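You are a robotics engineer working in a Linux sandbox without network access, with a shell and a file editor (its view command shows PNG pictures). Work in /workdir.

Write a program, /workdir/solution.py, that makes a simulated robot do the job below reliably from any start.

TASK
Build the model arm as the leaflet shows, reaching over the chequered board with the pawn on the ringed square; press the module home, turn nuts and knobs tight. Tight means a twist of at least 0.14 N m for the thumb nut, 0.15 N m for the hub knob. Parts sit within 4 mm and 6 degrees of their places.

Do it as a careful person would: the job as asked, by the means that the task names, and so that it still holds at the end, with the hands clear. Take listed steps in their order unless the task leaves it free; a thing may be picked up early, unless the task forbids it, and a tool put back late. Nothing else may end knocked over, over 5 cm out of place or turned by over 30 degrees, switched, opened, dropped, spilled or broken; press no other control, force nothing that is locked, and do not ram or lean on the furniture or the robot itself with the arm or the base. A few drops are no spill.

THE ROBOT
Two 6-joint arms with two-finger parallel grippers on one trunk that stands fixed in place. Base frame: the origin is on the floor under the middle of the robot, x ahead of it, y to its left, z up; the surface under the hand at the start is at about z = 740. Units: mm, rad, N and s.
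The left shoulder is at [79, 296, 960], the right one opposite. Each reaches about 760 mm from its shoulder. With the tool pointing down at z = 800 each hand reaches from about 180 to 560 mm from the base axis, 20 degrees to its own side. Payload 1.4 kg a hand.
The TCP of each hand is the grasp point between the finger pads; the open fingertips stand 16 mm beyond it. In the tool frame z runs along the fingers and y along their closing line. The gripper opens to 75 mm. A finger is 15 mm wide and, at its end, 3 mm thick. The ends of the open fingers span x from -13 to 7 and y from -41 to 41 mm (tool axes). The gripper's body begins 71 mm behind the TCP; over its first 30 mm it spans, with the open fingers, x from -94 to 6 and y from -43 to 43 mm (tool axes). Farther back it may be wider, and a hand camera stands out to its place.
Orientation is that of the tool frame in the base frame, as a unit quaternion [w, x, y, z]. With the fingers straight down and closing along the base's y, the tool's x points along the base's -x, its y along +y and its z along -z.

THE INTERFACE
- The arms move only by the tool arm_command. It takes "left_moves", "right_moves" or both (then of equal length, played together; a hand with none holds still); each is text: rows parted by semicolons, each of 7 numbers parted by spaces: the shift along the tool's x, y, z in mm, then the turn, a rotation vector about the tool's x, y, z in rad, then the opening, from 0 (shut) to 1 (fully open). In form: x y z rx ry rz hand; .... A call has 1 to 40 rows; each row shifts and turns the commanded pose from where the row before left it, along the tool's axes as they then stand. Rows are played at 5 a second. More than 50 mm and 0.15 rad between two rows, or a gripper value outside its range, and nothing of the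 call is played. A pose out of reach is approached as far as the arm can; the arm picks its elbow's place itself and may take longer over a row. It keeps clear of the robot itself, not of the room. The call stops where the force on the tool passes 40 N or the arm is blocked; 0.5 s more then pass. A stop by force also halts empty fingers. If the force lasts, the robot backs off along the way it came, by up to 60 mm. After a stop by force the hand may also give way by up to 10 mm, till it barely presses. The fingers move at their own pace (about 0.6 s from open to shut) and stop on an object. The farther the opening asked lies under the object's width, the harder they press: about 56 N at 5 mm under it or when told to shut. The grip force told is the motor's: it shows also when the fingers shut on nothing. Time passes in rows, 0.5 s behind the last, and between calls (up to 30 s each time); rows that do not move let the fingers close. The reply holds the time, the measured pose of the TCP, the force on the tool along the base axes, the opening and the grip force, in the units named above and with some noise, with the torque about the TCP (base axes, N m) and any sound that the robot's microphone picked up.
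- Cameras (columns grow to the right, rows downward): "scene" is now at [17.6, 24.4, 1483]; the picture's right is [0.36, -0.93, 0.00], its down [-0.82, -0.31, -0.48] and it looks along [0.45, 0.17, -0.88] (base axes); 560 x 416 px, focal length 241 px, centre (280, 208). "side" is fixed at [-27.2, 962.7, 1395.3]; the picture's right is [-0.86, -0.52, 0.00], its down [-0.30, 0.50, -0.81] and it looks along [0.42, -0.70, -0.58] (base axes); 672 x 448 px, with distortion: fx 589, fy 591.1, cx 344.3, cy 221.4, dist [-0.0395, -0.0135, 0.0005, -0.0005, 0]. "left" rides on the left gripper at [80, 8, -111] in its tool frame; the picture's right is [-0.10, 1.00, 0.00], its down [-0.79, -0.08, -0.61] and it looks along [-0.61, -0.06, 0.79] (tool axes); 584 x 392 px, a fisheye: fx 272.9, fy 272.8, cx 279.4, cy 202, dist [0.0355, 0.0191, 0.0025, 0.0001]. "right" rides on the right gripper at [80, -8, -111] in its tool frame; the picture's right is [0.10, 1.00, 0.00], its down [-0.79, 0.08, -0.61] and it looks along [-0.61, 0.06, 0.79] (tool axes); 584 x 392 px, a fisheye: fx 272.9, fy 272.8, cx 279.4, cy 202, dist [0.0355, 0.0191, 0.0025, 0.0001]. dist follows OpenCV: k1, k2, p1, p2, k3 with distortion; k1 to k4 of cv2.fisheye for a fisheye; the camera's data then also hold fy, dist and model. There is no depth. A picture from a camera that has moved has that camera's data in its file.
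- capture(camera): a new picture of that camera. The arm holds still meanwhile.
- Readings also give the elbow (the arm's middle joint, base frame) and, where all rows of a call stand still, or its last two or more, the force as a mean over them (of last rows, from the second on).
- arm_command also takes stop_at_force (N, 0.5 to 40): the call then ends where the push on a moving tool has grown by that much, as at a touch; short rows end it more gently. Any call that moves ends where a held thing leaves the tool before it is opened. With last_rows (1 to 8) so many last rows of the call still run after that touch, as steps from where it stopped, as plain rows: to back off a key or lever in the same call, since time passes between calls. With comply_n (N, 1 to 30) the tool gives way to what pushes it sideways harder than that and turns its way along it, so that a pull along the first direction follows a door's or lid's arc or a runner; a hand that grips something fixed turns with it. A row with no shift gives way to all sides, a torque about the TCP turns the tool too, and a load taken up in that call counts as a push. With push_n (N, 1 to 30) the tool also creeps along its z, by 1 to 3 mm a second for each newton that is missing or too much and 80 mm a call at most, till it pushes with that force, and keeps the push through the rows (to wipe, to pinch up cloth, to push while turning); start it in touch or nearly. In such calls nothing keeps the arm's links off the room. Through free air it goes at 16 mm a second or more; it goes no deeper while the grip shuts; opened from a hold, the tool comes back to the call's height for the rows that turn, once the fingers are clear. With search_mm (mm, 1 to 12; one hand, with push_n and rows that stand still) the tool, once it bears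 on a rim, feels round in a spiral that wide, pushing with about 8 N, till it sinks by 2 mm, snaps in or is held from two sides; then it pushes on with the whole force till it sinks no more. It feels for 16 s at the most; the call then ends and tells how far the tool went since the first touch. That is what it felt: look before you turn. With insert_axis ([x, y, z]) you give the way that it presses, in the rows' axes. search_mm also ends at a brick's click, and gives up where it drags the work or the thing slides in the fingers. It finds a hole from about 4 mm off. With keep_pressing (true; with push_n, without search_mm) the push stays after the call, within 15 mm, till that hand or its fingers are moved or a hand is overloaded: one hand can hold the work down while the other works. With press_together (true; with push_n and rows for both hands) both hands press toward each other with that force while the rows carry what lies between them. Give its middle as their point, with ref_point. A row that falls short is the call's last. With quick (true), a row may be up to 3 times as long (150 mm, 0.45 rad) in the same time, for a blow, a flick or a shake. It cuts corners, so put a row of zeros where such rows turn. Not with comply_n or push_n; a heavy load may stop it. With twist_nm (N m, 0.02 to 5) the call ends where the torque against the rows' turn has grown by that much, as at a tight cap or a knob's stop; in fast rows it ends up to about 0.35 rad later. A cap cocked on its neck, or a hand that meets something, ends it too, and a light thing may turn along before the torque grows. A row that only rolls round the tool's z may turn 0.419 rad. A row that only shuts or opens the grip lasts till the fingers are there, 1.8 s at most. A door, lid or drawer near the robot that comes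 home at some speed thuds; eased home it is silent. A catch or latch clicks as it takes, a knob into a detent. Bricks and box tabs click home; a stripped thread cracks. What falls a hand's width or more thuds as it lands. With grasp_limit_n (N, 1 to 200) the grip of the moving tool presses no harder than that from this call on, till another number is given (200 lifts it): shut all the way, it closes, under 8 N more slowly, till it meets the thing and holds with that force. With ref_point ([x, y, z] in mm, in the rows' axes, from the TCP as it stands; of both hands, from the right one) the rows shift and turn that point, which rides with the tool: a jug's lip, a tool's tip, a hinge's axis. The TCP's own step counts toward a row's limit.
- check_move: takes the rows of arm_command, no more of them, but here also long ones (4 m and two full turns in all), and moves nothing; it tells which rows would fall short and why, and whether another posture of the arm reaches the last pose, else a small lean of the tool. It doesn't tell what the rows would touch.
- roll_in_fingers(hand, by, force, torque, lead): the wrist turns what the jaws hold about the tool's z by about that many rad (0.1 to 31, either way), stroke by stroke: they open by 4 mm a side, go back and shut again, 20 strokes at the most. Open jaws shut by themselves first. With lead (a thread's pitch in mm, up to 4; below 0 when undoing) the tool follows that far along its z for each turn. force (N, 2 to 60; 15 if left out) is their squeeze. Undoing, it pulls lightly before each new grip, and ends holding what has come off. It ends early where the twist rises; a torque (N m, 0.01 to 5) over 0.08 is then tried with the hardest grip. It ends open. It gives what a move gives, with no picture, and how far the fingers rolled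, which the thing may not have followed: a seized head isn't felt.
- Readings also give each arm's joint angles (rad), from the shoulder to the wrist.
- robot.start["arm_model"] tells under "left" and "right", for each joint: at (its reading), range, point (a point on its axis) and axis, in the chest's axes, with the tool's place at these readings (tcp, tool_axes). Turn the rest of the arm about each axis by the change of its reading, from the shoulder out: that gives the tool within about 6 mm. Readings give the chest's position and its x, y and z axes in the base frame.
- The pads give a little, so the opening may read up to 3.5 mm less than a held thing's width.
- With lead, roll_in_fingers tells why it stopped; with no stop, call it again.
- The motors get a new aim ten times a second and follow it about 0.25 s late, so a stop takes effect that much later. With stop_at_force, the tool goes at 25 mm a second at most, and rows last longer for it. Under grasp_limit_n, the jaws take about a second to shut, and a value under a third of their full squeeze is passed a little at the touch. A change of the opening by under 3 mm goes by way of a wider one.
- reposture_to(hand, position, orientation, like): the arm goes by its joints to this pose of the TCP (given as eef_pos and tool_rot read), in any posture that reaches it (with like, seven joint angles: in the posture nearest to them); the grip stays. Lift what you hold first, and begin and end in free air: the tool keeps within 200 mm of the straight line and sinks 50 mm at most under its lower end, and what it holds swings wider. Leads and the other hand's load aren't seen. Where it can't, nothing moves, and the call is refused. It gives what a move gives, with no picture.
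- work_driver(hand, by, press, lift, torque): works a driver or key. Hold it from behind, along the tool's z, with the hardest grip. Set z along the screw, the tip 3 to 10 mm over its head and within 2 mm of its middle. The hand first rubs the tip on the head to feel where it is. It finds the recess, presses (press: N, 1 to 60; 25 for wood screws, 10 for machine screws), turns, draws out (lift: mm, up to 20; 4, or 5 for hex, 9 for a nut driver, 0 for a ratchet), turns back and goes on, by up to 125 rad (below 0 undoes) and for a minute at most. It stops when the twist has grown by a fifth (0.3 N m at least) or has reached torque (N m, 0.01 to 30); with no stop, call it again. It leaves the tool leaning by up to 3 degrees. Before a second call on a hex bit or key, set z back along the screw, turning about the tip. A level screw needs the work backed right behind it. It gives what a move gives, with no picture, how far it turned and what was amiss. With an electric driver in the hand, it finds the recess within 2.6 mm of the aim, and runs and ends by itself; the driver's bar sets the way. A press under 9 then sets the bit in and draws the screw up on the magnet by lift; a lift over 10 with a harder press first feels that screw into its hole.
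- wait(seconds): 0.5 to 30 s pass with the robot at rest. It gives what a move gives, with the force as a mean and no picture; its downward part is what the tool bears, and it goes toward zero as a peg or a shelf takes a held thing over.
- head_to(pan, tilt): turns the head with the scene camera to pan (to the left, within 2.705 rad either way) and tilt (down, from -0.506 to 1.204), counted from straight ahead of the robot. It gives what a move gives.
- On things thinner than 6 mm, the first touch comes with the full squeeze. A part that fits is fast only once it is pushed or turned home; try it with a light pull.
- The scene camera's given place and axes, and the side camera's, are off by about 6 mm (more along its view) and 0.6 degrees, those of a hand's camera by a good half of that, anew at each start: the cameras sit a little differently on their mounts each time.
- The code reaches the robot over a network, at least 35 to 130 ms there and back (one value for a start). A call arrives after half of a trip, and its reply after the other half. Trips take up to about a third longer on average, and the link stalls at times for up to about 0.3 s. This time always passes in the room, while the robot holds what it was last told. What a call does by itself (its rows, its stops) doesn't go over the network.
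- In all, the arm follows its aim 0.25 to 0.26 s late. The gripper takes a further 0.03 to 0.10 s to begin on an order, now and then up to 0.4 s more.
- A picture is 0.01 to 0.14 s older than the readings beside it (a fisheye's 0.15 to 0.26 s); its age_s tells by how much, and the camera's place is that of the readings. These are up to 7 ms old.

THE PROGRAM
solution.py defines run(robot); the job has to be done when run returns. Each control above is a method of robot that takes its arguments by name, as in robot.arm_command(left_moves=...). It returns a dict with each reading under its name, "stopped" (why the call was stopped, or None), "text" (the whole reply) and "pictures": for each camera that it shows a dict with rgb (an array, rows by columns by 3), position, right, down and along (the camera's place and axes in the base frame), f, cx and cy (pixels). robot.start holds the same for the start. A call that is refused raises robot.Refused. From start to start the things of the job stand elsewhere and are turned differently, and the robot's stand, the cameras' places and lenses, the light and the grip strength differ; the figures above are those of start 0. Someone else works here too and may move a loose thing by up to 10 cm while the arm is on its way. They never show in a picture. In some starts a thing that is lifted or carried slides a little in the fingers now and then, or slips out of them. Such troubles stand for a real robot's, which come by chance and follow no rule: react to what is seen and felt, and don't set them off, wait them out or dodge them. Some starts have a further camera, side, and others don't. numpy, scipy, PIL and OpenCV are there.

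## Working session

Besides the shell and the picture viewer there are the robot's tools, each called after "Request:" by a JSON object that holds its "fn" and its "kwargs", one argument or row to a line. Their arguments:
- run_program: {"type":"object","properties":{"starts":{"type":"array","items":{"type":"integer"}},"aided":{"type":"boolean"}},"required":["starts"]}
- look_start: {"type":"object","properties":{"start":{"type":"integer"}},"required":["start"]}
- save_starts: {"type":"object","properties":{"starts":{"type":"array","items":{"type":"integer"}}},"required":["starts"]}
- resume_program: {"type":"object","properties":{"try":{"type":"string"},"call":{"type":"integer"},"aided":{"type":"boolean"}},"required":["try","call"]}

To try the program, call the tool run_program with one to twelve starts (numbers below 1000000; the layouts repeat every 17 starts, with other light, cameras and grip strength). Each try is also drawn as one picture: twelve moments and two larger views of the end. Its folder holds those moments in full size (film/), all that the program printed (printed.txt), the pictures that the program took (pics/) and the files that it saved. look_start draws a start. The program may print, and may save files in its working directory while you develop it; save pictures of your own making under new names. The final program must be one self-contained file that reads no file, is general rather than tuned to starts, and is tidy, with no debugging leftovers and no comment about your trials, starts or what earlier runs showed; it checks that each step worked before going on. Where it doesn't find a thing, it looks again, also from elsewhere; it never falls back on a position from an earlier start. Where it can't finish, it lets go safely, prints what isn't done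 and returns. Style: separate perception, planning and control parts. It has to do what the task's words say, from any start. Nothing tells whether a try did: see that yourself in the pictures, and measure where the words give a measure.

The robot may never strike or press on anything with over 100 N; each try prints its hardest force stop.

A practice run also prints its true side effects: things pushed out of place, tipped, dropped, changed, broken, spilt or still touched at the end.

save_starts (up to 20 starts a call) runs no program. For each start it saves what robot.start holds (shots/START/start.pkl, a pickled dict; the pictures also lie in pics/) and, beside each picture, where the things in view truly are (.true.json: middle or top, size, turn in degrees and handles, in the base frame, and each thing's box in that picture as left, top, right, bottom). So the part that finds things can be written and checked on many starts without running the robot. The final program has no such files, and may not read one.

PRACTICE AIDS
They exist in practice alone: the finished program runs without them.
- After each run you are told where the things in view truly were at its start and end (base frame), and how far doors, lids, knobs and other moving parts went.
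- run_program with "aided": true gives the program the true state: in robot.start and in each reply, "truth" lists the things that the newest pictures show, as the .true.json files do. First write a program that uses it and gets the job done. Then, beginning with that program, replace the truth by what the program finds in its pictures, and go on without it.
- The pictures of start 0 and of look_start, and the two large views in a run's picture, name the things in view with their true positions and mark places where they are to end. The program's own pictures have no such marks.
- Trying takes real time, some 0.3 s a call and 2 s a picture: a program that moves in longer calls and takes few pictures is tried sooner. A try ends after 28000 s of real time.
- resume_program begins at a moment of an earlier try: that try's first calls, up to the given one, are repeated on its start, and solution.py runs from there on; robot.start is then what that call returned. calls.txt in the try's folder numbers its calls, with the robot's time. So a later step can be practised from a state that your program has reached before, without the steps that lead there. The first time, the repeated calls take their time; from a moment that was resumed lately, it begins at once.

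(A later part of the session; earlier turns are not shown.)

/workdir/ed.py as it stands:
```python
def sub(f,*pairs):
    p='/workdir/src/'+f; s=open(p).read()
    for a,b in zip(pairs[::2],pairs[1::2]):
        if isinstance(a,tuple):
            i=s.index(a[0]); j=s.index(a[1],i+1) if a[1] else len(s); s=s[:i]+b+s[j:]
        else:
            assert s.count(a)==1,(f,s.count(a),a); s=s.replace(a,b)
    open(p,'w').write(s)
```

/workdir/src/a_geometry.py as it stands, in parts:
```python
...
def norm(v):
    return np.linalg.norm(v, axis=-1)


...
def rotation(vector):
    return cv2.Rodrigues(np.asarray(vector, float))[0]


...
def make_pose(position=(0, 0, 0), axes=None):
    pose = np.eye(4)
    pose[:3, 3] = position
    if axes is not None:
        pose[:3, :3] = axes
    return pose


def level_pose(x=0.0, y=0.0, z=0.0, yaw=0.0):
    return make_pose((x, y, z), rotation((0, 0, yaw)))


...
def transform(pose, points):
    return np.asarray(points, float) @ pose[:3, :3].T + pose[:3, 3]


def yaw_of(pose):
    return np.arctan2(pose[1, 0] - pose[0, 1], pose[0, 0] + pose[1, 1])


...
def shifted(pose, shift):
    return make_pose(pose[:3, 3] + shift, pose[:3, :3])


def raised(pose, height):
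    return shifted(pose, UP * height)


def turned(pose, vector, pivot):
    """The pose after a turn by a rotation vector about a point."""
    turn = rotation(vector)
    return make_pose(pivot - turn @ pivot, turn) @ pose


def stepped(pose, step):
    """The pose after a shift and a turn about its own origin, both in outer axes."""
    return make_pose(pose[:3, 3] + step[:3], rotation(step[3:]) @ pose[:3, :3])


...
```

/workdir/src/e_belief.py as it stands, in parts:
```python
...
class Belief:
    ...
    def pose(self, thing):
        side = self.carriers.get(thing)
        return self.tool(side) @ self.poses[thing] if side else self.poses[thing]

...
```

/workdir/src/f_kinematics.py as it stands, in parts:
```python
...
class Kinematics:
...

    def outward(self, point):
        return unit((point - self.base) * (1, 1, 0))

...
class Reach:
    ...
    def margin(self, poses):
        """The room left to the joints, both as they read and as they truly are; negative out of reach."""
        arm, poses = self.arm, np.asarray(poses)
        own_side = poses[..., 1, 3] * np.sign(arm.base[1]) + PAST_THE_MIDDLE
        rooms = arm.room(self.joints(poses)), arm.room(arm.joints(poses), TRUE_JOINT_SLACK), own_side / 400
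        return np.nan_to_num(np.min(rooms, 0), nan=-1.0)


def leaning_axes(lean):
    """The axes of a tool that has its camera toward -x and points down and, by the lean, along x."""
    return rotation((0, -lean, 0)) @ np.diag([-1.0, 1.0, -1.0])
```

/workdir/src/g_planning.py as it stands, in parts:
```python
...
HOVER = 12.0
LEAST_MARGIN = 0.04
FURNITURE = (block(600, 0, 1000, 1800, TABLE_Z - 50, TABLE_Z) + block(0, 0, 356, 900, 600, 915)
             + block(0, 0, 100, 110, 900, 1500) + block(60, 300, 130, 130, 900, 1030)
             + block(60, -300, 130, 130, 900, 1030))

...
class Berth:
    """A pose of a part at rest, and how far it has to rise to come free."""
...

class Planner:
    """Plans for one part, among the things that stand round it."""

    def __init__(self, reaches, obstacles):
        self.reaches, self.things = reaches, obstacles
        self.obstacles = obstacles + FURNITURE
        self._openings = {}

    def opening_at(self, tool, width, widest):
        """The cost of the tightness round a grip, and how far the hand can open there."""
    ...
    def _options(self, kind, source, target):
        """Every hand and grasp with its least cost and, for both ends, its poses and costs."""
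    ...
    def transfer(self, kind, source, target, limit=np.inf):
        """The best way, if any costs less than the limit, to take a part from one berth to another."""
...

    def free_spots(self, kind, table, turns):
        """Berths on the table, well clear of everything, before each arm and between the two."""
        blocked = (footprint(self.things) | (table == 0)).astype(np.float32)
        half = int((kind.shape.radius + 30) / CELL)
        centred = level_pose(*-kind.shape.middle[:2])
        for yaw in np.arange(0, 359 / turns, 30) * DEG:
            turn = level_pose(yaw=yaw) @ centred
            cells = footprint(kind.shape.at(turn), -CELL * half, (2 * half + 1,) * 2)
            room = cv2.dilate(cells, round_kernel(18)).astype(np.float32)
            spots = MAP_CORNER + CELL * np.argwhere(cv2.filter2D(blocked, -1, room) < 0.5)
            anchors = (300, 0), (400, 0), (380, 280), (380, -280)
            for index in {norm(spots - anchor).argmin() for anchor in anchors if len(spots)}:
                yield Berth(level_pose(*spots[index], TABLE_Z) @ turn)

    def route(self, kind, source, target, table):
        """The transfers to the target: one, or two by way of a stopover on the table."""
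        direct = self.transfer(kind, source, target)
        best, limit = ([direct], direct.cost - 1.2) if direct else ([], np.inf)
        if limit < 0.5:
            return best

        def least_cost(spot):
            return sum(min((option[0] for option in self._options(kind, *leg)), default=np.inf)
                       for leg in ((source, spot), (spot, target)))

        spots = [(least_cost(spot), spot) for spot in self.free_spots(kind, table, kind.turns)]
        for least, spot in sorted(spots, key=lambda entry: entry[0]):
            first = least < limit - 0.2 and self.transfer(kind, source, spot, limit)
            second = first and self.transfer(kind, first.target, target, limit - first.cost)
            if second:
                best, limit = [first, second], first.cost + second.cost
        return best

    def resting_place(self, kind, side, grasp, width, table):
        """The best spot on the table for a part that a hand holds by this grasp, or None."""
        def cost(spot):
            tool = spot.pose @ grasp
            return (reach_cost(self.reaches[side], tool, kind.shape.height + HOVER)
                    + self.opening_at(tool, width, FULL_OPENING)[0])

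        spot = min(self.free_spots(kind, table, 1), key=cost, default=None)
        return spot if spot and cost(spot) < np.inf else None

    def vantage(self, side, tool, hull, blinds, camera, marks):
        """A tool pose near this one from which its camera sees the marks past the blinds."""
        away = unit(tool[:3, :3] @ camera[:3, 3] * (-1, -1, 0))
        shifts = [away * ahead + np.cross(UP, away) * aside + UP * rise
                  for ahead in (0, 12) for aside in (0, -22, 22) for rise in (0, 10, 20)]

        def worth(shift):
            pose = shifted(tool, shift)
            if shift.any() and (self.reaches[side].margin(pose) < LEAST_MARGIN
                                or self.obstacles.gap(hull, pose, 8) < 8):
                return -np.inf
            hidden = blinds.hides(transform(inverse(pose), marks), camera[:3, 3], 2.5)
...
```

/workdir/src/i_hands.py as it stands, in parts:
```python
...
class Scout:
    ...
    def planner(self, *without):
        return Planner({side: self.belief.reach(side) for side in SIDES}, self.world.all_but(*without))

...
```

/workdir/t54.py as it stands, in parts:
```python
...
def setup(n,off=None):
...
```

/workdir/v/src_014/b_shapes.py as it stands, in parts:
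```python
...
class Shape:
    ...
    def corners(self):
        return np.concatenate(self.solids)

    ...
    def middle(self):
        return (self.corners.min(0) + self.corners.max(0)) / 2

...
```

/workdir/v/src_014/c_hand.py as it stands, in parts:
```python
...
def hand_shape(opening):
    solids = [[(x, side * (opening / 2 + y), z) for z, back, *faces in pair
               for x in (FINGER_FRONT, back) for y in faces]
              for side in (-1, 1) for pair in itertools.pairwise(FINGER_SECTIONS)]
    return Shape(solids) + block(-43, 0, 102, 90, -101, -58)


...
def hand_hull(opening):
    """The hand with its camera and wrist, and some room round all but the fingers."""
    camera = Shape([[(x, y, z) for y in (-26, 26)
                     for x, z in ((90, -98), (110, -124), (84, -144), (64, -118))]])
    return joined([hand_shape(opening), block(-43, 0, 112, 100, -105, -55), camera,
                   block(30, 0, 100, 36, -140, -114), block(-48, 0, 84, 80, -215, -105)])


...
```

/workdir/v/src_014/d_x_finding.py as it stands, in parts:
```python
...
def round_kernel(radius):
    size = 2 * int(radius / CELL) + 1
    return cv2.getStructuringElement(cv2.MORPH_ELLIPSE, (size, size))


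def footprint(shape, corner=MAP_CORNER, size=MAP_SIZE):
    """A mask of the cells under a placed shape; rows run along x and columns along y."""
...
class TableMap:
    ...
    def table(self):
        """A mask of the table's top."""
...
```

```bash
cd /workdir; cat src/d_vision.py src/d_x_finding.py; cat rec.py lg.py fin.py
```

```text
# =============================================================================
# Perception: fitting shapes to pictures
# =============================================================================

EDGE_SIGMA = 0.6
EDGE_DIRECTIONS = 12
LENS_CIRCLE = 312


class View:
    """A picture, the pose of its camera and the things known to be in the way."""

    def __init__(self, picture, pose=None):
        self.image = picture["rgb"].astype(np.float32)
        self.focal = np.array([picture["f"], picture.get("fy", picture["f"])])
        self.centre = np.array([picture["cx"], picture["cy"]])
        self.fisheye = picture.get("model") == "fisheye"
        self.distortion = np.asarray(picture.get("dist", np.zeros(4)), float)
        axes = orthonormal(np.transpose([picture[key] for key in ("right", "down", "along")]))
        self.pose = make_pose(picture["position"], axes) if pose is None else pose
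        self.hand = Shape()

    @property
    def eye(self):
        return self.pose[:3, 3]

    def project(self, points):
        local = (points - self.eye) @ self.pose[:3, :3]
        if self.fisheye:
            across = norm(local[..., :2]) + 1e-9
            angle = np.arctan2(across, local[..., 2])
            scale = angle * np.polyval(np.r_[self.distortion[::-1], 1], angle ** 2) / across
        else:
            scale = 1 / np.maximum(local[..., 2], 1e-3)
        return self.centre + self.focal * local[..., :2] * scale[..., None]

    def pixel_rates(self, points):
        """Pixels per mm of each point's motion along the three axes, as N x 3 x 2."""
        return (self.project(points[:, None] + 0.01 * np.eye(3))
                - self.project(points)[:, None]) / 0.01

    def contains(self, pixels, border=4):
        size = np.array(self.image.shape[1::-1])
        inside = ((pixels > border) & (pixels < size - 1 - border)).all(-1)
        return inside & (norm(pixels - self.centre) < LENS_CIRCLE - border) if self.fisheye else inside

    def colours(self, pixels, interpolation=cv2.INTER_LINEAR):
        return cv2.remap(self.image, pixels.astype(np.float32), None, interpolation,
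                         borderMode=cv2.BORDER_REPLICATE)

    def free_pixels(self, shape):
        """A mask of the picture that is 0 where the hand or a placed shape shows."""
        mask = np.ones(self.image.shape[:2], np.uint8)
        for corners in self.hand.solids + shape.solids:
            points = np.linspace(corners[:, None], corners[None], 5).reshape(-1, 3)
            points = points[(points - self.eye) @ self.pose[:3, 2] > 0]
            if len(points):
                cv2.fillConvexPoly(mask, cv2.convexHull(self.project(points).astype(np.int32)), 0)
        return cv2.erode(mask, np.ones((5, 5)))

    @cached_property
    def grain(self):
        """The typical size of the colour slope where there is no edge."""
        smooth = cv2.GaussianBlur(self.image, (0, 0), 0.8)
        return 0.25 + 1.5 * np.percentile(norm(smooth[20:300, 62:-58] - smooth[20:300, 60:-60]) / 2, 35)

    @cached_property
    def detail(self):
        """How clearly (0 to 255) each pixel lies at something sharper than a shadow."""
        fine = norm(cv2.GaussianBlur(self.image, (0, 0), 1) - cv2.GaussianBlur(self.image, (0, 0), 2))
        noise = 0.15 + np.percentile(fine[20:300, 60:-60], 35)
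        return (255 * (cv2.dilate(fine, np.ones((2, 2))) / (2.5 * noise) - 1).clip(0, 1)).astype(np.uint8)

    @cached_property
    def edge_maps(self):
        """For each direction of an edge's normal, how clearly (0 to 255) each pixel shows one."""
        smooth = cv2.GaussianBlur(self.image, (0, 0), 0.8)
        dx, dy = (cv2.Sobel(smooth, cv2.CV_32F, a, 1 - a, scale=1 / 8) for a in (1, 0))
        xx, xy, yy = (cv2.transform(a * b, np.ones((1, 3))) for a, b in ((dx, dx), (dx, dy), (dy, dy)))
        around = cv2.dilate(xx + yy, np.ones((3, 3)))
        floor = np.float32((2.5 * self.grain) ** 2) + 0.3 * (xx + yy) + 0.7 * around
        maps = []
        for angle in np.arange(EDGE_DIRECTIONS, dtype=np.float32) * (2 * np.pi / EDGE_DIRECTIONS):
            aligned = (xx - yy) * np.cos(angle) + 2 * xy * np.sin(angle)
            maps.append(cv2.convertScaleAbs(np.maximum(2 * aligned - xx - yy, 0) / floor, alpha=255))
        return np.array(maps)

    def visible_edges(self, shape, others):
        """The edge samples of a placed shape that show, with their pixels and normals."""
        edges = shape.edges_from(self.eye)
        edges = edges[self.contains(self.project(edges[:, :3]))]
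        for blocker, margin in ((self.hand, 1.2), (shape, -0.05), (others, -0.3)):
            edges = edges[~blocker.hides(edges[:, :3], self.eye, margin)]
        pixels = self.project(edges[:, :3])
        along = unit(self.project(edges[:, :3] + 0.1 * edges[:, 3:6]) - pixels)
        return edges, pixels, along[:, ::-1] * (1, -1)

    def nearest_edges(self, edges, pixels, normals, reach):
        """How far along its normal each sample finds an edge, and how clear (0 to 1) that is."""
        offsets = np.arange(-reach - 1.5, reach + 1.6, 0.5)
        path = pixels[:, None] + normals[:, None] * offsets[:, None]
        along = (normals[:, ::-1] * (1, -1))[:, None]
        profile = sum(self.colours(path + along * aside, cv2.INTER_CUBIC)
                      for aside in (-1.2, 0, 1.2)) / 3
        slope = (profile[:, 4:] + profile[:, 3:-1] - profile[:, 1:-3] - profile[:, :-4]) / 3
        strength = norm(slope)
        brighter = ((self.project(edges[:, :3] + 0.1 * edges[:, 6:9]) - pixels) * normals).sum(1)
        before, here, after = strength[:, :-2], strength[:, 1:-1], strength[:, 2:]
        offsets = offsets[3:-3]
        peak = (here >= before) & (here > after) & (here > 2 * self.grain)
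        peak &= slope[:, 1:-1].sum(2) * brighter[:, None] >= 0
        best = (peak * np.sqrt(here) * np.exp(-(offsets / reach) ** 2)).argmax(1)
        before, here, after, peak = (a[np.arange(len(best)), best]
                                     for a in (before, here, after, peak))
        fraction = np.clip((after - before) / (2 * here - before - after + 1e-6), -1, 1)
        return offsets[best] + fraction / 4, peak * here ** 2 / (here ** 2 + (4 * self.grain) ** 2)


@dataclass
class Fit:
    pose: np.ndarray
    covariance: np.ndarray
    support: float
    samples: int
    surprise: float
    good: bool = False


def match_edges(view, shape, pose, others, reach):
    """Pairs of model points and picture edges: points, normals, places, clarity, weights."""
    edges, pixels, normals = view.visible_edges(shape.at(pose), others)
    offsets = clarity = np.zeros(0)
    if len(edges):
        offsets, clarity = view.nearest_edges(edges, pixels, normals, reach)
    return (transform(inverse(pose), edges[:, :3]), normals, (pixels * normals).sum(1) + offsets,
            clarity, edges[:, 9])


def refine(view, shape, prior, covariance, others=Shape(), start=None, reaches=(3, 2, 1.5)):
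    """The pose near the prior at which the shape's edges lie on those of the picture."""
    pose = prior if start is None else start
    stiffness = np.linalg.inv(covariance)
    for reach in reaches:
        local, normals, places, clarity, weights = match_edges(view, shape, pose, others, reach)
        rows = np.einsum("nij,nj->ni", step_rates(view, transform(pose, local), pose[:3, 3]), normals)
        for scale in (0.6 * reach, 0.4 * reach, 0.3 * reach):
            error = places - (view.project(transform(pose, local)) * normals).sum(1)
            trust = weights * clarity / (1 + (error / scale) ** 2) ** 1.5 / EDGE_SIGMA ** 2
            normal = stiffness + rows.T @ (rows * trust[:, None])
            pull = stiffness @ step_between(pose, prior) + rows.T @ (trust * error)
            pose = stepped(pose, np.linalg.solve(normal, pull))
    support = (weights * np.sqrt(clarity) * np.exp(-(error / 0.9) ** 2)).sum() / (weights.sum() + 3)
    step = step_between(prior, pose)
    return Fit(pose, np.linalg.inv(normal), support, len(local), step @ stiffness @ step)


def step_rates(view, points, pivot):
    """Pixels per unit of a step about a pivot, for each point, as N x 6 x 2."""
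    rates = view.pixel_rates(points)
    return np.concatenate([rates, np.cross((points - pivot)[..., None], rates, axis=1)], 1)


def search(view, shape, pose, covariance, others, count=2, points=110):
    """Rough poses within the doubt at which the shape lies on edges, with their scores."""
    edges, pixels, normals = view.visible_edges(shape.at(pose), others)
    if len(edges) < 10:
        return []
    weight = np.cumsum(edges[:, 9])
    keep = np.searchsorted(weight, (np.arange(points) + 0.5) / points * weight[-1])
    root = np.linalg.cholesky(covariance)
    motion = np.einsum("ik,nij->kjn", root, step_rates(view, edges[keep, :3], pose[:3, 3]))
    axes, sizes, modes = np.linalg.svd(motion.reshape(6, -1) / np.sqrt(points), full_matrices=False)
    modes = (modes * np.sqrt(points)).astype(np.float32)
    maps = view.edge_maps
    turn = np.arctan2(normals[keep, 1], normals[keep, 0]) / np.pi
    layer = np.rint(turn * len(maps)).astype(np.int32) % len(maps) * maps[0].size
    origin = pixels[keep].T.ravel().astype(np.float32) + 0.5

    def scores_of(trials):
        column, row = np.split((origin + trials.astype(np.float32) @ modes).astype(np.int32), 2, 1)
        return maps.take(layer + row * maps.shape[2] + column, mode="clip").mean(1) / 255

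    random = np.random.default_rng(0)
    matter = sizes > 0.6
    number = int(np.clip(12 * np.prod(np.maximum(1.6 * sizes, 1)), 150, 24000))
    trials = random.normal(size=(number, 6)) * 1.25 * sizes * matter
    for scatter in (1.3, 0.7, 0):
        scores = np.concatenate([scores_of(part) for part in np.array_split(trials, 8)])
        order = np.argsort(0.003 * ((trials / sizes) ** 2).sum(1) - scores)[:200]
        leaders = []
        while len(order) and len(leaders) < 12:
            leaders.append(order[0])
            order = order[norm(trials[order] - trials[order[0]]) > 3]
        offspring = random.normal(size=(len(leaders), min(number // 8, 90), 6)) * scatter * matter
        offspring[:, 0] = 0
        best, trials = trials[leaders], (trials[leaders][:, None] + offspring).reshape(-1, 6)
    return [(score, stepped(pose, root @ axes @ (trial / sizes)))
            for score, trial in zip(scores[leaders], best[:count])]


def locate(view, shape, pose, covariance, others=Shape(), count=2):
    """The best fit of a shape that lies within the doubt about its pose."""
    starts = [pose] + [start for _, start in search(view, shape, pose, covariance, others, count)]
    marks, fits = shape.edges[::5, :3], []
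    for start in starts:
        pixels = view.project(transform(start, marks))
        if all(norm(view.project(transform(fit.pose, marks)) - pixels).mean() > 1.2 for fit in fits):
            fits.append(refine(view, shape, pose, covariance, others, start))
    return max(fits, key=lambda fit: fit.support - 0.002 * fit.surprise)
# =============================================================================
# Perception: finding the parts on the table
# =============================================================================

TABLE_Z = 740.0
CELL = 2.5
MAP_CORNER, MAP_SIZE = np.array([130.0, -800.0]), (320, 640)


def round_kernel(radius):
    size = 2 * int(radius / CELL) + 1
    return cv2.getStructuringElement(cv2.MORPH_ELLIPSE, (size, size))


def footprint(shape, corner=MAP_CORNER, size=MAP_SIZE):
    """A mask of the cells under a placed shape; rows run along x and columns along y."""
    mask = np.zeros(size, np.uint8)
    for corners in shape.solids:
        cells = np.rint((corners[:, :2] - corner)[:, ::-1] / CELL * 16).astype(np.int32)
        cv2.fillConvexPoly(mask, cv2.convexHull(cells), 1, shift=4)
    return mask


def sight(view, points):
    """How good (0 to about 1) a view's line of sight to points on the table is."""
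    offset = view.eye - points
    return (offset[..., 2] / norm(offset)) ** 2 * (300 / np.maximum(norm(offset), 200)) ** 2


class TableMap:
    """The table from above, merged from the three best views of each cell."""

    def __init__(self, views, known=Shape()):
        self.views, self.known = views, known
        cells = np.moveaxis(np.indices(MAP_SIZE), 0, -1)
        self.points = np.dstack([MAP_CORNER + CELL * cells, np.full(MAP_SIZE, TABLE_Z + 7)])
        layers = np.zeros((3, *MAP_SIZE, 5), np.float32)
        for view in views:
            layer = self._layer(view, known)
            for kept in layers:
                better = layer[..., 4] > kept[..., 4]
                kept[better], layer[better] = layer[better], kept[better]
        merged = np.median(np.where(layers[..., 4:] > 0.3 * layers[0, ..., 4:], layers, layers[0]), 0)
        self.hsv = cv2.cvtColor(merged[..., :3].copy(), cv2.COLOR_RGB2HSV)
        self.detail = merged[..., 3] * (layers[0, ..., 4] > 0.12)
        self.seen = layers[0, ..., 4] > 0

    def _layer(self, view, known):
        """Colour relative to the table's, amount of detail, and sight."""
        pixels = view.project(self.points).astype(np.float32)
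        free = cv2.remap(view.free_pixels(known), pixels, None, cv2.INTER_NEAREST)
        quality = sight(view, self.points) * view.contains(pixels) * free
        colour = view.colours(pixels)
        near = colour[quality >= 0.12 * quality.max()][::7]
        greyish = near[(near.min(1) > 0.6 * near.max(1)) & (near.max(1) > 60)]
        grey = np.median(greyish if len(greyish) else near, 0) + 1
        detail = cv2.remap(view.detail, pixels, None, cv2.INTER_LINEAR) * (quality > 0)
        detail = cv2.erode(cv2.dilate(detail, round_kernel(7.5)), round_kernel(10))
        return np.dstack([colour / grey, detail / 255, quality]).astype(np.float32)

    @cached_property
    def table(self):
        """A mask of the table's top."""
        grey = ((self.hsv[..., 1] < 0.2) & (self.hsv[..., 2] > 0.5) & self.seen).astype(np.uint8)
        grey = cv2.morphologyEx(grey | footprint(self.known), cv2.MORPH_OPEN, round_kernel(10))
        grey = cv2.morphologyEx(grey, cv2.MORPH_CLOSE, round_kernel(20))
        outlines, _ = cv2.findContours(grey, cv2.RETR_EXTERNAL, cv2.CHAIN_APPROX_SIMPLE)
        cv2.drawContours(grey, outlines, -1, 1, cv2.FILLED)
        wide = cv2.morphologyEx(grey, cv2.MORPH_OPEN, np.ones((91, 91)),
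                                borderType=cv2.BORDER_CONSTANT, borderValue=0)
        outlines, _ = cv2.findContours(wide, cv2.RETR_EXTERNAL, cv2.CHAIN_APPROX_SIMPLE)
        if not outlines:
            return grey
        return cv2.fillConvexPoly(0 * grey, cv2.convexHull(max(outlines, key=cv2.contourArea)), 1)

    def likeness(self, colours):
        hue, saturation, brightness = np.moveaxis(self.hsv, -1, 0)
        best = np.zeros(MAP_SIZE, np.float32)
        for hues, saturations, brightnesses in colours:
            beyond = [(np.abs(wrap(hue - np.mean(hues), 360)) - np.ptp(hues) / 2) / 12,
                      np.abs(saturation - saturation.clip(*saturations)) / 0.2,
                      np.abs(brightness - brightness.clip(*brightnesses)) / 0.3]
            best = np.maximum(best, 1 - np.max(beyond, 0), dtype=np.float32)
        return best

    def likely_places(self, kind, evidence, count):
        """Scores and poses at which the kind's footprint best covers a map of evidence."""
        shape = kind.shape
        half = int(shape.radius / CELL) + 7
        best, best_yaw = np.full(MAP_SIZE, -1.0), np.zeros(MAP_SIZE)
        centred = level_pose(*-shape.middle[:2])
        for yaw in np.linspace(0, np.pi, 1 if kind.turns > 2 else min(half, 30), endpoint=False):
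            inside = footprint(shape.at(level_pose(yaw=yaw) @ centred), -CELL * half, (2 * half + 1,) * 2)
            ring = cv2.dilate(inside, round_kernel(15)) - cv2.dilate(inside, round_kernel(CELL))
            score = cv2.filter2D(evidence, -1, inside / inside.sum() - 0.8 * ring / ring.sum())
            best_yaw[score > best] = yaw
            best = np.maximum(best, score)
        peaks = np.argwhere((best >= cv2.dilate(best, round_kernel(15))) & (best > 0.12))
        peaks = sorted(map(tuple, peaks), key=lambda cell: -best[cell])[:count]
        return [(best[cell], level_pose(*self.points[cell][:2], TABLE_Z, best_yaw[cell]) @ centred)
                for cell in peaks]

    def clutter(self, known):
        """Blocks over whatever stands on the table and is none of the known things."""
        unknown = ((self.detail > 0.6) & (cv2.erode(self.table, round_kernel(20)) > 0)
                   & (cv2.dilate(footprint(known), round_kernel(15)) == 0)
                   & ((self.hsv[..., 1] > 0.25) | (self.hsv[..., 2] > 0.9))).astype(np.uint8)
        unknown = cv2.morphologyEx(unknown, cv2.MORPH_CLOSE, round_kernel(10))
        unknown = cv2.morphologyEx(unknown, cv2.MORPH_OPEN, round_kernel(15))
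        blocks = []
        for outline in cv2.findContours(unknown, cv2.RETR_EXTERNAL, cv2.CHAIN_APPROX_SIMPLE)[0]:
            centre, radius = cv2.minEnclosingCircle(outline)
            width = 2 * CELL * radius
            blocks.append(cone(*MAP_CORNER + CELL * np.flip(centre), TABLE_Z, TABLE_Z + 60, width, width))
        return joined(blocks)


def best_views(views, point, others, count):
    usable = [view for view in views if view.contains(view.project(point), 12)
              and not view.hand.hides(point[None], view.eye, 3)[0]
              and not others.hides(point[None], view.eye, 0)[0]]
    return sorted(usable, key=lambda view: -sight(view, point))[:count]


def examine(views, kind, pose, others, shift, yaw_step):
    """The kind's best fit near a place, tried at turns of a step apart: mean support and pose."""
    shape = kind.shape
    middle = transform(pose, shape.middle)
    views = best_views(views, middle, others, 3)
    if not views:
        return 0.0, pose
    starts = []
    for yaw in np.arange(0, 359.0 / kind.turns, yaw_step) * DEG:
        start = turned(pose, UP * yaw, middle)
        lever = step_carrier(start[:3, 3] - middle)
        doubt = lever @ spread([shift, shift, 1], [0.1, 0.1, 3 if yaw_step > 90 else yaw_step / 3]) @ lever.T
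        starts += search(views[0], shape, start, doubt, others, 1)
    best = 0.0, pose
    for _, start in sorted(starts, key=lambda entry: -entry[0])[:3]:
        doubt = spread([1.5, 1.5, 1], [0.2, 0.2, min(3, 90 / shape.radius)])
        first = refine(views[0], shape, start, doubt, others)
        if first.support > max(best[0] - 0.1, 0.3):
            fits = [first] + [locate(view, shape, first.pose, doubt, others, 1) for view in views[1:]]
            support = np.average([fit.support for fit in fits], weights=[fit.samples + 1 for fit in fits])
            if support > best[0]:
                best = support, first.pose
    return best


def find_parts(table_map, table, wanted, thorough):
    """Kind and pose of as many of the wanted parts as stand upright on the table."""
    views, others = table_map.views, table_map.known
    free = (cv2.dilate(footprint(others), round_kernel(CELL)) == 0) * cv2.erode(table, round_kernel(15))
    candidates = []
    for kind in dict.fromkeys(wanted):
        likeness = table_map.likeness(kind.colours)
        evidence = np.maximum(likeness, 0.6 * thorough) * table_map.detail * free
        shift = (5 if thorough else 3) + kind.shape.height / 15
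        yaw_step = 30 if thorough or kind.shape.radius < 44 else 180
        for _, place in table_map.likely_places(kind, evidence, wanted.count(kind) + 3 + 4 * thorough):
            support, pose = examine(views, kind, place, others, shift, yaw_step)
            if support > 0.52:
                cells = footprint(kind.shape.at(pose))
                score = support + 0.3 * cv2.mean(likeness, cells)[0] + 0.05 * np.log(kind.shape.radius)
                candidates.append((score, kind, pose, cells))
    wanted, found, taken = list(wanted), [], np.zeros(MAP_SIZE, np.uint8)
    for _, kind, pose, cells in sorted(candidates, key=lambda entry: -entry[0]):
        if kind in wanted and (cells & taken).sum() < 0.2 * cells.sum():
            wanted.remove(kind)
            found.append((kind, level_pose(*pose[:2, 3], TABLE_Z, yaw_of(pose))))
            taken |= cells
    return found


def find_baseboard(view):
    table_map = TableMap([view])
    wood = cv2.morphologyEx(table_map.likeness(BASEBOARD.colours), cv2.MORPH_CLOSE, round_kernel(15))
    places = table_map.likely_places(BASEBOARD, wood * table_map.table, 5)
    support, pose = max((examine([view], BASEBOARD, place, Shape(), 10, 180) for _, place in places),
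                        key=lambda entry: entry[0], default=(0, None))
    return level_pose(*pose[:2, 3], TABLE_Z, yaw_of(pose)) if support > 0.5 else None


def find_leaflet(view, board):
    """The pose of the leaflet, which leans on its easel behind the baseboard."""
    guesses = [level_pose(board[0, 3] + behind, board[1, 3], TABLE_Z, yaw * DEG)
               for behind in (150, 220, 290) for yaw in (-12, 0, 12)]
    doubt = spread([30, 40, 1], [0.3, 1.5, 5])
    fit = max((locate(view, LEAFLET_SHAPE, guess, doubt) for guess in guesses),
              key=lambda fit: fit.support)
    return fit.pose if fit.support > 0.5 else None
"""Development only: records every call and reply."""
import pickle,time
class Rec:
    def __init__(s,robot):
        s._r=robot; s.start=robot.start; s.Refused=robot.Refused; s.tag=''; s._f=open('rec.pkl','wb'); s.n=0; s.last=robot.start; s.cap=1e9; s.truth=None
        pickle.dump(robot.start,open('start.pkl','wb'))
    def __getattr__(s,name):
        def call(**kw):
            if s.last['t']>s.cap: raise s.Late()
            r=getattr(s._r,name)(**kw); s.n+=1
            if 't' in r: s.last=r
            s.truth=r.get('truth')
            if name!='capture':
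                x=[l for l in r['text'].split('\n') if not l.startswith(('stops so far','t:','left_','right_','left joints','right joints','chest','head pan'))]
                if x and 'log' in s.__dict__: s.log('  TEXT',' | '.join(x)[:400])
            q=dict(r); q['pictures']={k:{a:b for a,b in p.items() if a!='rgb'} for k,p in r.get('pictures',{}).items()}
            pickle.dump(dict(n=s.n,name=name,kw=kw,tag=s.tag,reply=q),s._f); s._f.flush()
            return r
        return call
import sys,re
run,a=sys.argv[1],sys.argv[2]; pat=sys.argv[3] if len(sys.argv)>3 else '.'
L=open('runs/%s/log.txt'%run.replace(':','_start')).read().split('\n')
if '-' in a: lo,hi=map(int,a.split('-'))
else:
    S={int(l.split()[4]):int(l.split()[0]) for l in L if ' STATE ' in l}; lo=S[int(a)]; hi=S.get(int(a)+1,10**6)
for l in L:
    w=l.split()
    if w and w[0].isdigit() and lo<=int(w[0])<=hi and re.search(pat,l): print(re.sub(r' +',' ',' '.join(w[:1]+w[2:])).replace('-0.0','0').replace('.0 ',' ').replace('.0]',']').replace('0.','.').replace('1.','1.')[:170] if 0 else re.sub(r'(?<![\d])0\.(?=\d)','.',re.sub(r'\.0(?=[ \],]|$)','',' '.join(w[:1]+w[2:])))[:170])
import sys,re,glob
from dev import *
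for i,st in enumerate(STEPS):
    o=[]
    for r in sys.argv[1:]:
      for d in sorted(glob.glob('runs/%s_start*'%r),key=lambda s:int(s.split('start')[1])):
        T=open(d+'/log.txt').read(); m=re.search(r'STATE \d+ %d\n(.*?)(STATE|\Z)'%i,T,re.S)
        if not m: continue
        t=m.group(1).split(' misfit ')[0]; F=re.findall(r'feel r([\d.]+) \[(\S+) (\S+) (\S+)',t)
        if F: o.append('%s:%d/%.0f/%.1f'%(d.split('start')[1],len(F),np.hypot(float(F[-1][1]),float(F[-1][2])),float(F[-1][3])))
    print('%-10s'%st.name[-10:],' '.join(o))
```

```bash
cd /workdir; ls v/found*.pkl | wc -l; ls runs | tr '\n' ' '; echo; grep -H "SETBACK\|FAIL" runs/007*/log.txt runs/014*/log.txt | cut -c1-170 | sed 's/runs.//; s/.log.txt//' | head -70; cat t40.py
```

```text
12
002_start1 003_start0 004_start0 005_start0 005_start17 005_start34 006_start0 006_start1 006_start10 006_start11 006_start2 006_start3 006_start4 006_start5 006_start6 006_start7 006_start8 006_start9 007_start0 007_start1 007_start12 007_start13 007_start14 007_start15 007_start16 007_start6 008_start12 009_start6 010_start6 011_start12 012_start12 013_start12 014_start0 014_start1 014_start10 014_start11 014_start12 014_start2 014_start3 014_start4 014_start6 014_start7 014_start8 014_start9 015_start1 016_start1 017_start1 018_start9 019_start9 
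014_start0:35 t67 SETBACK pawn a pose was out of reach
014_start0:194 t307 SETBACK first thumb nut the part has moved
014_start0:197 t314 SETBACK first thumb nut the part is not where it was
014_start0:210 t336 SETBACK first thumb nut the fingers have landed on something
014_start0:217 t343 SETBACK first thumb nut the fingers have landed on something
014_start0:225 t351 SETBACK first thumb nut the fingers have landed on something
014_start0:225 t351 FAIL first thumb nut the fingers have landed on something
014_start1:52 t93 SETBACK battery the part is not where it was
014_start1:60 t113 SETBACK battery a pose was out of reach
014_start1:767 t1380 SETBACK elbow knob the part is not seen in the fingers
014_start1:782 t1404 SETBACK elbow knob the part is not seen in the fingers
014_start1:797 t1429 SETBACK elbow knob the part is not seen in the fingers
014_start1:813 t1455 SETBACK elbow knob the part is not seen in the fingers
014_start1:828 t1480 SETBACK elbow knob the part is not seen in the fingers
014_start1:828 t1480 FAIL elbow knob the part is not seen in the fingers
014_start10:552 t1193 SETBACK shoulder knob stopped in row 1 (left hand): the held thing left the tool; the commanded pose is now the measured one
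014_start10:2346 t3357 SETBACK second counterweight it does not sit right
014_start10:2367 t3389 SETBACK second counterweight it does not sit right
014_start10:2369 t3391 SETBACK second counterweight a pose was out of reach
014_start10:2616 t3867 SETBACK push rod there is no free way
014_start10:2616 t3867 SETBACK push rod there is no free way
014_start10:2616 t3867 SETBACK push rod there is no free way
014_start10:2616 t3867 SETBACK push rod there is no free way
014_start10:2616 t3867 SETBACK push rod there is no free way
014_start10:2616 t3867 FAIL push rod there is no free way
014_start10:2616 t3867 FAIL recover there is no free way
014_start11:107 t174 SETBACK driver board the part is not where it was
014_start11:265 t432 SETBACK clamp bar the part does not go in
014_start11:364 t597 SETBACK clamp bar the part does not go in
014_start11:531 t971 SETBACK second thumb nut stopped in row 8 (left hand): the held thing left the tool; the commanded pose is now the measured one
014_start11:576 t1055 SETBACK second thumb nut the part is nowhere to be seen
014_start11:624 t1156 SETBACK second thumb nut the part is not where it was
014_start11:668 t1240 SETBACK second thumb nut the part is nowhere to be seen
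014_start11:713 t1331 SETBACK second thumb nut the part is nowhere to be seen
014_start11:713 t1331 FAIL second thumb nut the part is nowhere to be seen
014_start12:185 t298 SETBACK first thumb nut the fingers have landed on something
014_start12:192 t305 SETBACK first thumb nut the fingers have landed on something
014_start12:199 t312 SETBACK first thumb nut the fingers have landed on something
014_start12:206 t320 SETBACK first thumb nut the fingers have landed on something
014_start12:213 t327 SETBACK first thumb nut the fingers have landed on something
014_start12:213 t327 FAIL first thumb nut the fingers have landed on something
014_start2:915 t1836 SETBACK elbow knob it does not sit right
014_start2:1174 t2524 SETBACK model gripper the part does not go in
014_start2:1209 t2580 SETBACK model gripper it does not sit right
014_start2:1221 t2595 SETBACK model gripper the part is not seen in the fingers
014_start2:1229 t2615 SETBACK model gripper the part is not where it was
014_start2:1274 t2708 SETBACK model gripper the part is nowhere to be seen
014_start2:1274 t2708 FAIL model gripper the part is nowhere to be seen
014_start3:791 t1537 SETBACK second counterweight a pose was out of reach
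014_start3:805 t1558 SETBACK second counterweight stopped in row 7 (left hand): the held thing left the tool; the commanded pose is now the measured one
014_start3:1102 t2160 SETBACK push rod it does not sit right
014_start4:45 t77 SETBACK pawn a pose was out of reach
014_start4:507 t1058 SETBACK upper arm the part does not go in
014_start4:574 t1167 SETBACK upper arm the part does not go in
014_start4:663 t1317 SETBACK upper arm the part does not go in
014_start4:663 t1317 SETBACK upper arm there is no room to put it down
014_start4:663 t1317 SETBACK upper arm there is no room to put it down
014_start4:663 t1317 FAIL upper arm there is no room to put it down
014_start4:663 t1317 FAIL recover there is no room to put it down
014_start6:1048 t2048 SETBACK push rod there is no free way
014_start6:1048 t2048 SETBACK push rod there is no free way
014_start6:1048 t2048 SETBACK push rod there is no free way
014_start6:1048 t2048 SETBACK push rod there is no free way
014_start6:1048 t2048 SETBACK push rod there is no free way
014_start6:1048 t2048 FAIL push rod there is no free way
014_start6:1048 t2048 FAIL recover there is no free way
014_start7:978 t1917 SETBACK elbow knob a pose was out of reach
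014_start7:986 t1927 SETBACK elbow knob the fingers have landed on something
014_start7:994 t1936 SETBACK elbow knob the fingers have landed on something
014_start7:1002 t1944 SETBACK elbow knob the fingers have landed on something
from dev import *
def calls(run):
    start,RR=record('runs/'+run); K={s:Kinematics(start['arm_model'][s],make_pose(start['chest position'],orthonormal(np.transpose(start['chest axes'])))) for s in SIDES}
    J=lambda r,s:np.array(r[s+'_joint angles'])[MOVING_JOINTS]
    rd=lambda r,s:make_pose(r[s+'_eef_pos'],K[s].forward(J(r,s))[:3,:3])
    C={s:rd(start,s) for s in SIDES}; last=start; out=[]
    tags={}
    for l in open('runs/%s/log.txt'%run):
        w=l.split()
        if len(w)>2 and w[0].isdigit(): tags.setdefault(int(w[0]),w[2]+(w[3] if w[2]=='feel' else ''))
    for c in RR:
        if c['name']!='arm_command': continue
        r=c['reply']
        for s in SIDES:
            if s+'_moves' not in c['kw']: continue
            P=[C[s]]
            for row in c['kw'][s+'_moves'].split(';'):
                x=np.array(row.split(),float); P.append(P[-1]@make_pose(x[:3],rotation(x[3:6])))
            C[s]=P[-1]; bad=bool(r['stopped'] or 'approached as far' in r['text'])
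            if bad: C[s]=rd(r,s)
            out.append(dict(n=c['n'],s=s,Q=K[s].joints(np.array(P)),q0=K[s].joints(rd(last,s)),q=K[s].joints(rd(r,s)),j=J(r,s),tag=tags.get(c['n'],''),bad=bad,F=np.r_[r[s+'_force'],r[s+'_torque']],JL=K[s].jacobian_and_load(J(r,s))[:2],P=P,R=rd(r,s),t=r['t']))
        last=r
    return out
if __name__=='__main__':
    D={n:calls('014_start%d'%n) for n in (1,3,6,7,11)}; pickle.dump(D,open('v/calls.pkl','wb'))
```

```bash
cd /workdir; cat > t55.py <<'E'
from t54 import *
for off in (0,3,-3):
  b=setup(5,off); P=b.belief.pose('push rod'); pl=b.planner('push rod'); H=hand_hull(0); tips=H.corners[H.corners[:,2]>15]
  if not off: print(P[:3,3],b.belief.pose(BOARD)[:3,3],yaw_of(b.belief.pose(BOARD))/DEG, pl.reaches['left'].arm.base)
  for s in SIDES:
    re=pl.reaches[s]
    for mode in ('top','hook'):
      res=[]
      for x in (-62,62):
        for yaw in (-40,-20,0,20,40):
          for roll in range(-135,136,45):
            for lean in (35,40,45,50,55):
                p=transform(P,(x,0,0)); out=re.arm.outward(p); ac=P[:3,1]*np.sign(P[:3,1]@out)
                ax=rotation(UP*(np.arctan2(out[1],out[0])+yaw*DEG))@leaning_axes(lean*DEG)@rotation(UP*roll*DEG); T=tips@ax.T; low=T[T[:,2].argmin()]
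                tool=make_pose(p+(UP*6.6 if mode=='top' else UP*1)-low,ax)
                if mode=='hook':
                    for d in range(8,50,2):
                        if PUSH_ROD.shape.at(P).gap(H,shifted(tool,ac*d),2)>=2: break
                    tool=shifted(tool,ac*d)
                m=min(re.margin(tool),re.margin(raised(tool,10)))
                if m>-.2: res.append((round(float(m),3),x,yaw,roll,lean,[round(float(pl.things.gap(H,shifted(tool,-ac*k),9))) for k in (0,20,40)]))
      print(off,s,mode,sorted([r for r in res if min(r[-1][:2])>1])[::-1][:3])
  st=STEPS[19]
  for sp in list(pl.free_spots(st.kind,b.world.table,2))[:6]:
    t=pl.transfer(st.kind,Berth(P),sp); print(t and (t.cost,t.side,t.grip),end=' ')
  print()
E
python t55.py
```

```text
[713.58  -6.17 740.  ] [551.  35. 740.] -91.15129504146016 [ 60.  299.9 919.2]
0 left top [(0.422, 62, 0, 90, 45, [4, 3, -3]), (0.405, 62, -20, 45, 50, [3, 3, 1]), (0.156, 62, 0, 90, 40, [9, 5, -1])]
0 left hook []
0 right top [(0.243, -62, 20, -90, 45, [4, 3, -1]), (0.185, -62, 0, -90, 45, [3, 4, -2]), (0.156, -62, -20, 45, 50, [3, 3, 3])]
0 right hook []
None None None None None None 
3 left top [(0.542, 62, 0, 90, 45, [4, 3, -3]), (0.525, 62, -20, 45, 50, [3, 3, 1]), (0.276, 62, 0, 90, 40, [9, 5, -1])]
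3 left hook []
3 right top [(0.305, -62, 0, -90, 45, [3, 4, -2]), (0.276, -62, -20, 45, 50, [3, 3, 3]), (0.248, -62, 20, -90, 45, [4, 3, -1])]
3 right hook []
None None None None None None 
-3 left top [(0.264, 62, 0, 90, 45, [4, 3, -3]), (0.232, 62, -20, 45, 50, [3, 3, 1])]
-3 left hook []
-3 right top [(0.173, -62, 20, -90, 45, [4, 3, -1])]
-3 right hook []
None None None None None None 
```

Request:
{"fn": "look_start", "kwargs": {
  "start": 5
}}

```text
t: 0.0
left_eef_pos: [307.5, 121.8, 997.1]
left_tool_rot: [-0.01, 0.001, 1.0, 0.004]
left_force: [-0.5, -0.3, -0.1]
left_torque: [0.03, 0.0, 0.01]
left_gripper_width: 75.0
left_grip_force: 0.2
left_joint angles: [0.548, 0.291, 0.0, 1.426, 1.445, 1.567, 0.545]
left_elbow: [142.0, 250.1, 1213.0]
right_eef_pos: [301.8, -141.3, 969.5]
right_tool_rot: [0.0, -0.002, 1.0, 0.003]
right_force: [-0.3, -1.3, 0.3]
right_torque: [0.02, 0.02, -0.06]
right_gripper_width: 75.0
right_grip_force: 0.0
right_joint angles: [0.504, 0.208, 0.0, 1.639, 1.293, 1.566, 0.501]
right_elbow: [124.9, -264.2, 1218.0]
chest position: [0.0, -0.1, 960.1]
chest axes: [[1.0, 0.0, 0.0], [0.0, 1.0, 0.0], [0.0, 0.0, 1.0]]
head pan, tilt: [0.066, 1.005]
pictures: runs/020_start5/pics/000_scene.png, runs/020_start5/pics/000_right.png, runs/020_start5/pics/000_left.png, runs/020_start5/pics/000_side.png
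```

View /workdir/runs/020_start5/pics/000_side.png

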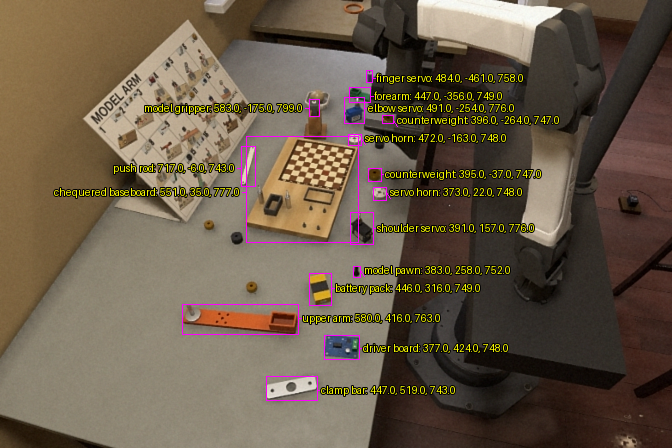

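```bash
cd /workdir; cat > t56.py <<'E'
from t54 import *
for off in (0,-3):
  b=setup(5,off); P=shifted(b.belief.pose('push rod'),(3,0,0)); pl=b.planner('push rod'); st=STEPS[19]
  spots=list(pl.free_spots(st.kind,b.world.table,2))
  def ok(Q):
    o=[]
    for sp in spots[::3]:
        t=pl.transfer(st.kind,Berth(Q),sp)
        if t: o.append((round(float(t.cost),1),t.side,t.grip.x,round(t.grip.swing/DEG),round(t.grip.roll/DEG)))
    return min(o,default=None)
  for s in (62,0,-62):
    for d in (15,25,35,45):
        ac=P[:3,1]*np.sign(P[0,1]); f=-d/(1+s*s/35.5**2); w=np.cross(P[:3,0]*s,ac*f)/35.5**2
        Q=stepped(P,np.r_[ac*f,w]); print(off,s,d,round(float(pl.things.gap(st.kind.shape,Q,60))),ok(Q))
  for d in (30,60,90): print(off,'along',d,ok(shifted(P,P[:3,0]*d)),ok(shifted(P,-P[:3,0]*d)))
E
time python t56.py
```

```text
0 62 15 28 None
0 62 25 21 None
0 62 35 15 None
0 62 45 8 None
0 0 15 33 None
0 0 25 25 None
0 0 35 17 None
0 0 45 8 (6.3, 'right', -55, -24, -13)
0 -62 15 54 None
0 -62 25 46 None
0 -62 35 34 None
0 -62 45 24 None
0 along 30 None None
0 along 60 None None
0 along 90 (5.0, 'left', -55, 24, 0) None
-3 62 15 28 None
-3 62 25 21 None
-3 62 35 15 None
-3 62 45 8 None
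-3 0 15 33 None
-3 0 25 25 None
-3 0 35 17 None
-3 0 45 8 None
-3 -62 15 54 None
-3 -62 25 46 None
-3 -62 35 34 None
-3 -62 45 24 None
-3 along 30 None None
-3 along 60 None None
-3 along 90 (5.8, 'left', -55, 12, 13) None
real	0m18.483s
user	0m18.300s
sys	0m0.108s
```

```bash
cd /workdir; python - <<'E'
from ed import sub
sub('g_planning.py',
('    def route(self, kind','    def resting_place'),
'''    def route(self, kind, source, target, table):
        """The transfers to the target: one, or two by way of a stopover on the table."""
        direct = self.transfer(kind, source, target)
        limit = direct.cost - DETOUR_COST if direct else np.inf
        return limit > 0.5 and self.detour(kind, source, target, table, self, limit) or [direct] * bool(direct)

    def detour(self, kind, source, target, table, later, limit=np.inf):
        """The best two transfers by way of a stopover; the planner `later` plans the second."""
        def least_cost(spot):
            return sum(min((option[0] for option in self._options(kind, *leg)), default=np.inf)
                       for leg in ((source, spot), (spot, target)))

        best = []
        spots = [(least_cost(spot), spot) for spot in free_spots(kind, self.things + later.things, table, kind.turns)]
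        for least, spot in sorted(spots, key=lambda entry: entry[0]):
            first = least < limit - 0.2 and self.transfer(kind, source, spot, limit)
            second = first and later.transfer(kind, first.target, target, limit - first.cost)
            if second:
                best, limit = [first, second], first.cost + second.cost
        return best

    def drag(self, kind, pose):
        """The hand, its pose and the shift by which shut fingertips best draw a flat part nearer."""
        best, hull = (8, None, None, None), hand_hull(0)
        for side, reach in self.reaches.items():
            spot = min((transform(pose, (grip.x, grip.y, BAR_THICKNESS)) for grip in kind.grips if grip.tip < 3),
                       key=reach.arm.radius_of)
            for tool, heading in itertools.product(pressing_poses(spot, reach.arm.outward(spot)), range(-80, 81, 10)):
                way = rotation(UP * heading * DEG) @ -reach.arm.outward(spot)
                for shift in np.outer(np.arange(0, 160, 10), way):
                    if (min(reach.margin([shifted(tool, shift), raised(tool, HOVER)])) < LEAST_MARGIN
                            or self.obstacles.gap(hull, shifted(tool, shift), 2) < 2
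                            or self.things.gap(kind.shape, trailed(kind.shape, pose, spot, shift), 15) < 15):
                        break
                    gain = reach.arm.radius_of(spot) - reach.arm.radius_of(spot + shift)
                    if gain > best[0]:
                        best = gain, side, tool, shift
        return best[1:]

''',
('    def free_spots(self','    def route(self'),'',
'class Planner:\n',
'''def free_spots(kind, things, table, turns):
    """Berths on the table, well clear of the things, before each arm and between the two."""
    blocked = (footprint(things) | (table == 0)).astype(np.float32)
    half = int((kind.shape.radius + 30) / CELL)
    centred = level_pose(*-kind.shape.middle[:2])
    for yaw in np.arange(0, 359 / turns, 30) * DEG if kind is not MODEL_GRIPPER else ():
        turn = level_pose(yaw=yaw) @ centred
        cells = footprint(kind.shape.at(turn), -CELL * half, (2 * half + 1,) * 2)
        room = cv2.dilate(cells, round_kernel(18)).astype(np.float32)
        spots = MAP_CORNER + CELL * np.argwhere(cv2.filter2D(blocked, -1, room) < 0.5)
        anchors = (300, 0), (400, 0), (380, 280), (380, -280)
        for index in {norm(spots - anchor).argmin() for anchor in anchors if len(spots)}:
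            yield Berth(level_pose(*spots[index], TABLE_Z) @ turn)


def pressing_poses(spot, out):
    """Poses of a shut hand, leaning outward, whose lowest fingertip touches a spot."""
    tips = hand_shape(0).corners[hand_shape(0).corners[:, 2] > FINGERTIP - 1]
    for yaw, lean, roll in itertools.product(range(-40, 41, 20), range(15, 51, 5), range(-90, 91, 45)):
        axes = (rotation(UP * (np.arctan2(out[1], out[0]) + yaw * DEG)) @ leaning_axes(lean * DEG)
                @ rotation(UP * roll * DEG))
        yield make_pose(spot - min(tips @ axes.T, key=UP.dot), axes)


def trailed(shape, pose, spot, shift):
    """The pose of a part after one spot of it has been drawn along, with the rest trailing."""
    lever = spot - transform(pose, shape.middle)
    angle = np.arctan2(np.cross(lever, shift)[2], lever @ shift)
    left = 2 * np.arctan(np.tan(angle / 2) * np.exp(-norm(shift) / (1.1 * shape.radius)))
    return shifted(turned(pose, UP * (angle - left), spot), shift)


class Planner:
''',
'spot = min(self.free_spots(kind, table, 1), key=cost, default=None)','spot = min(free_spots(kind, self.things, table, 1), key=cost, default=None)',
'LEAST_MARGIN = 0.04\n','LEAST_MARGIN = 0.04\nDETOUR_COST = 1.2\nBAR_THICKNESS = 6.8\n')
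sub('f_kinematics.py','    def outward(self, point):','''    def radius_of(self, point):
        return norm((point - self.base)[:2])

    def outward(self, point):''')
E
cat > t56.py <<'E'
from t54 import *
for off in (0,-3,3):
  b=setup(5,off); Q=shifted(b.belief.pose('push rod'),(3,0,0)); pl=b.planner('push rod'); st=STEPS[19]
  spots=list(free_spots(st.kind,pl.things,b.world.table,2))
  def ok(Q):
    o=[]
    for sp in spots[::3]:
        t=pl.transfer(st.kind,Berth(Q),sp)
        if t: o.append((round(float(t.cost),1),t.side,t.grip.x,round(t.grip.swing/DEG),round(t.grip.roll/DEG)))
    return min(o,default=None)
  for k in range(5):
    t0=time.time(); side,tool,shift=pl.drag(st.kind,Q); t0=time.time()-t0
    if not side: print('stuck'); break
    spot=min((transform(Q,(x,0,6.8)) for x in (-55,55)),key=pl.reaches[side].arm.radius_of)
    Q=trailed(st.kind.shape,Q,spot,shift); print(off,side,shift,tool[:3,2],Q[:2,3],round(yaw_of(Q)/DEG),ok(Q),round(t0,1))
E
time python t56.py
```

```text
0 right [-49.27  -8.51   0.  ] [ 0.77 -0.   -0.64] [699.36 -19.08] 65 (6.2, 'right', -55, 12, -13) 4.3
0 left [-23.22  32.57   0.  ] [ 0.5  -0.5  -0.71] [696.4    8.45] 87 None 5.2
0 right [-24.73 -31.44   0.  ] [ 0.71  0.02 -0.71] [684.53 -25.22] 73 None 5.6
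0 left [-18.03  23.97   0.  ] [ 0.65 -0.28 -0.71] [681.23  -3.54] 89 None 4.8
0 right [-12.84 -37.88   0.  ] [ 0.71  0.02 -0.71] [675.09 -41.96] 82 None 5.5
-3 right [-39.42  -6.81   0.  ] [ 0.54  0.45 -0.71] [703.67 -15.16] 71 None 3.0
-3 right [ -6.67 -39.44   0.  ] [ 0.6   0.22 -0.77] [693.67 -53.59] 75 None 3.0
-3 right [-10.79 -16.84   0.  ] [ 0.77 -0.04 -0.64] [686.48 -71.53] 71 None 3.3
stuck
3 right [-49.27  -8.51   0.  ] [ 0.77 -0.   -0.64] [699.36 -19.08] 65 (6.1, 'right', -55, 12, -13) 3.8
3 left [-23.22  32.57   0.  ] [ 0.5  -0.5  -0.71] [696.4    8.45] 87 None 4.5
3 right [-24.73 -31.44   0.  ] [ 0.71  0.02 -0.71] [684.53 -25.22] 73 None 4.9
3 left [-18.03  23.97   0.  ] [ 0.65 -0.28 -0.71] [681.23  -3.54] 89 None 5.8
3 right [-12.84 -37.88   0.  ] [ 0.71  0.02 -0.71] [675.09 -41.96] 82 None 7.3
real	1m16.742s
user	1m16.570s
sys	0m0.128s
```

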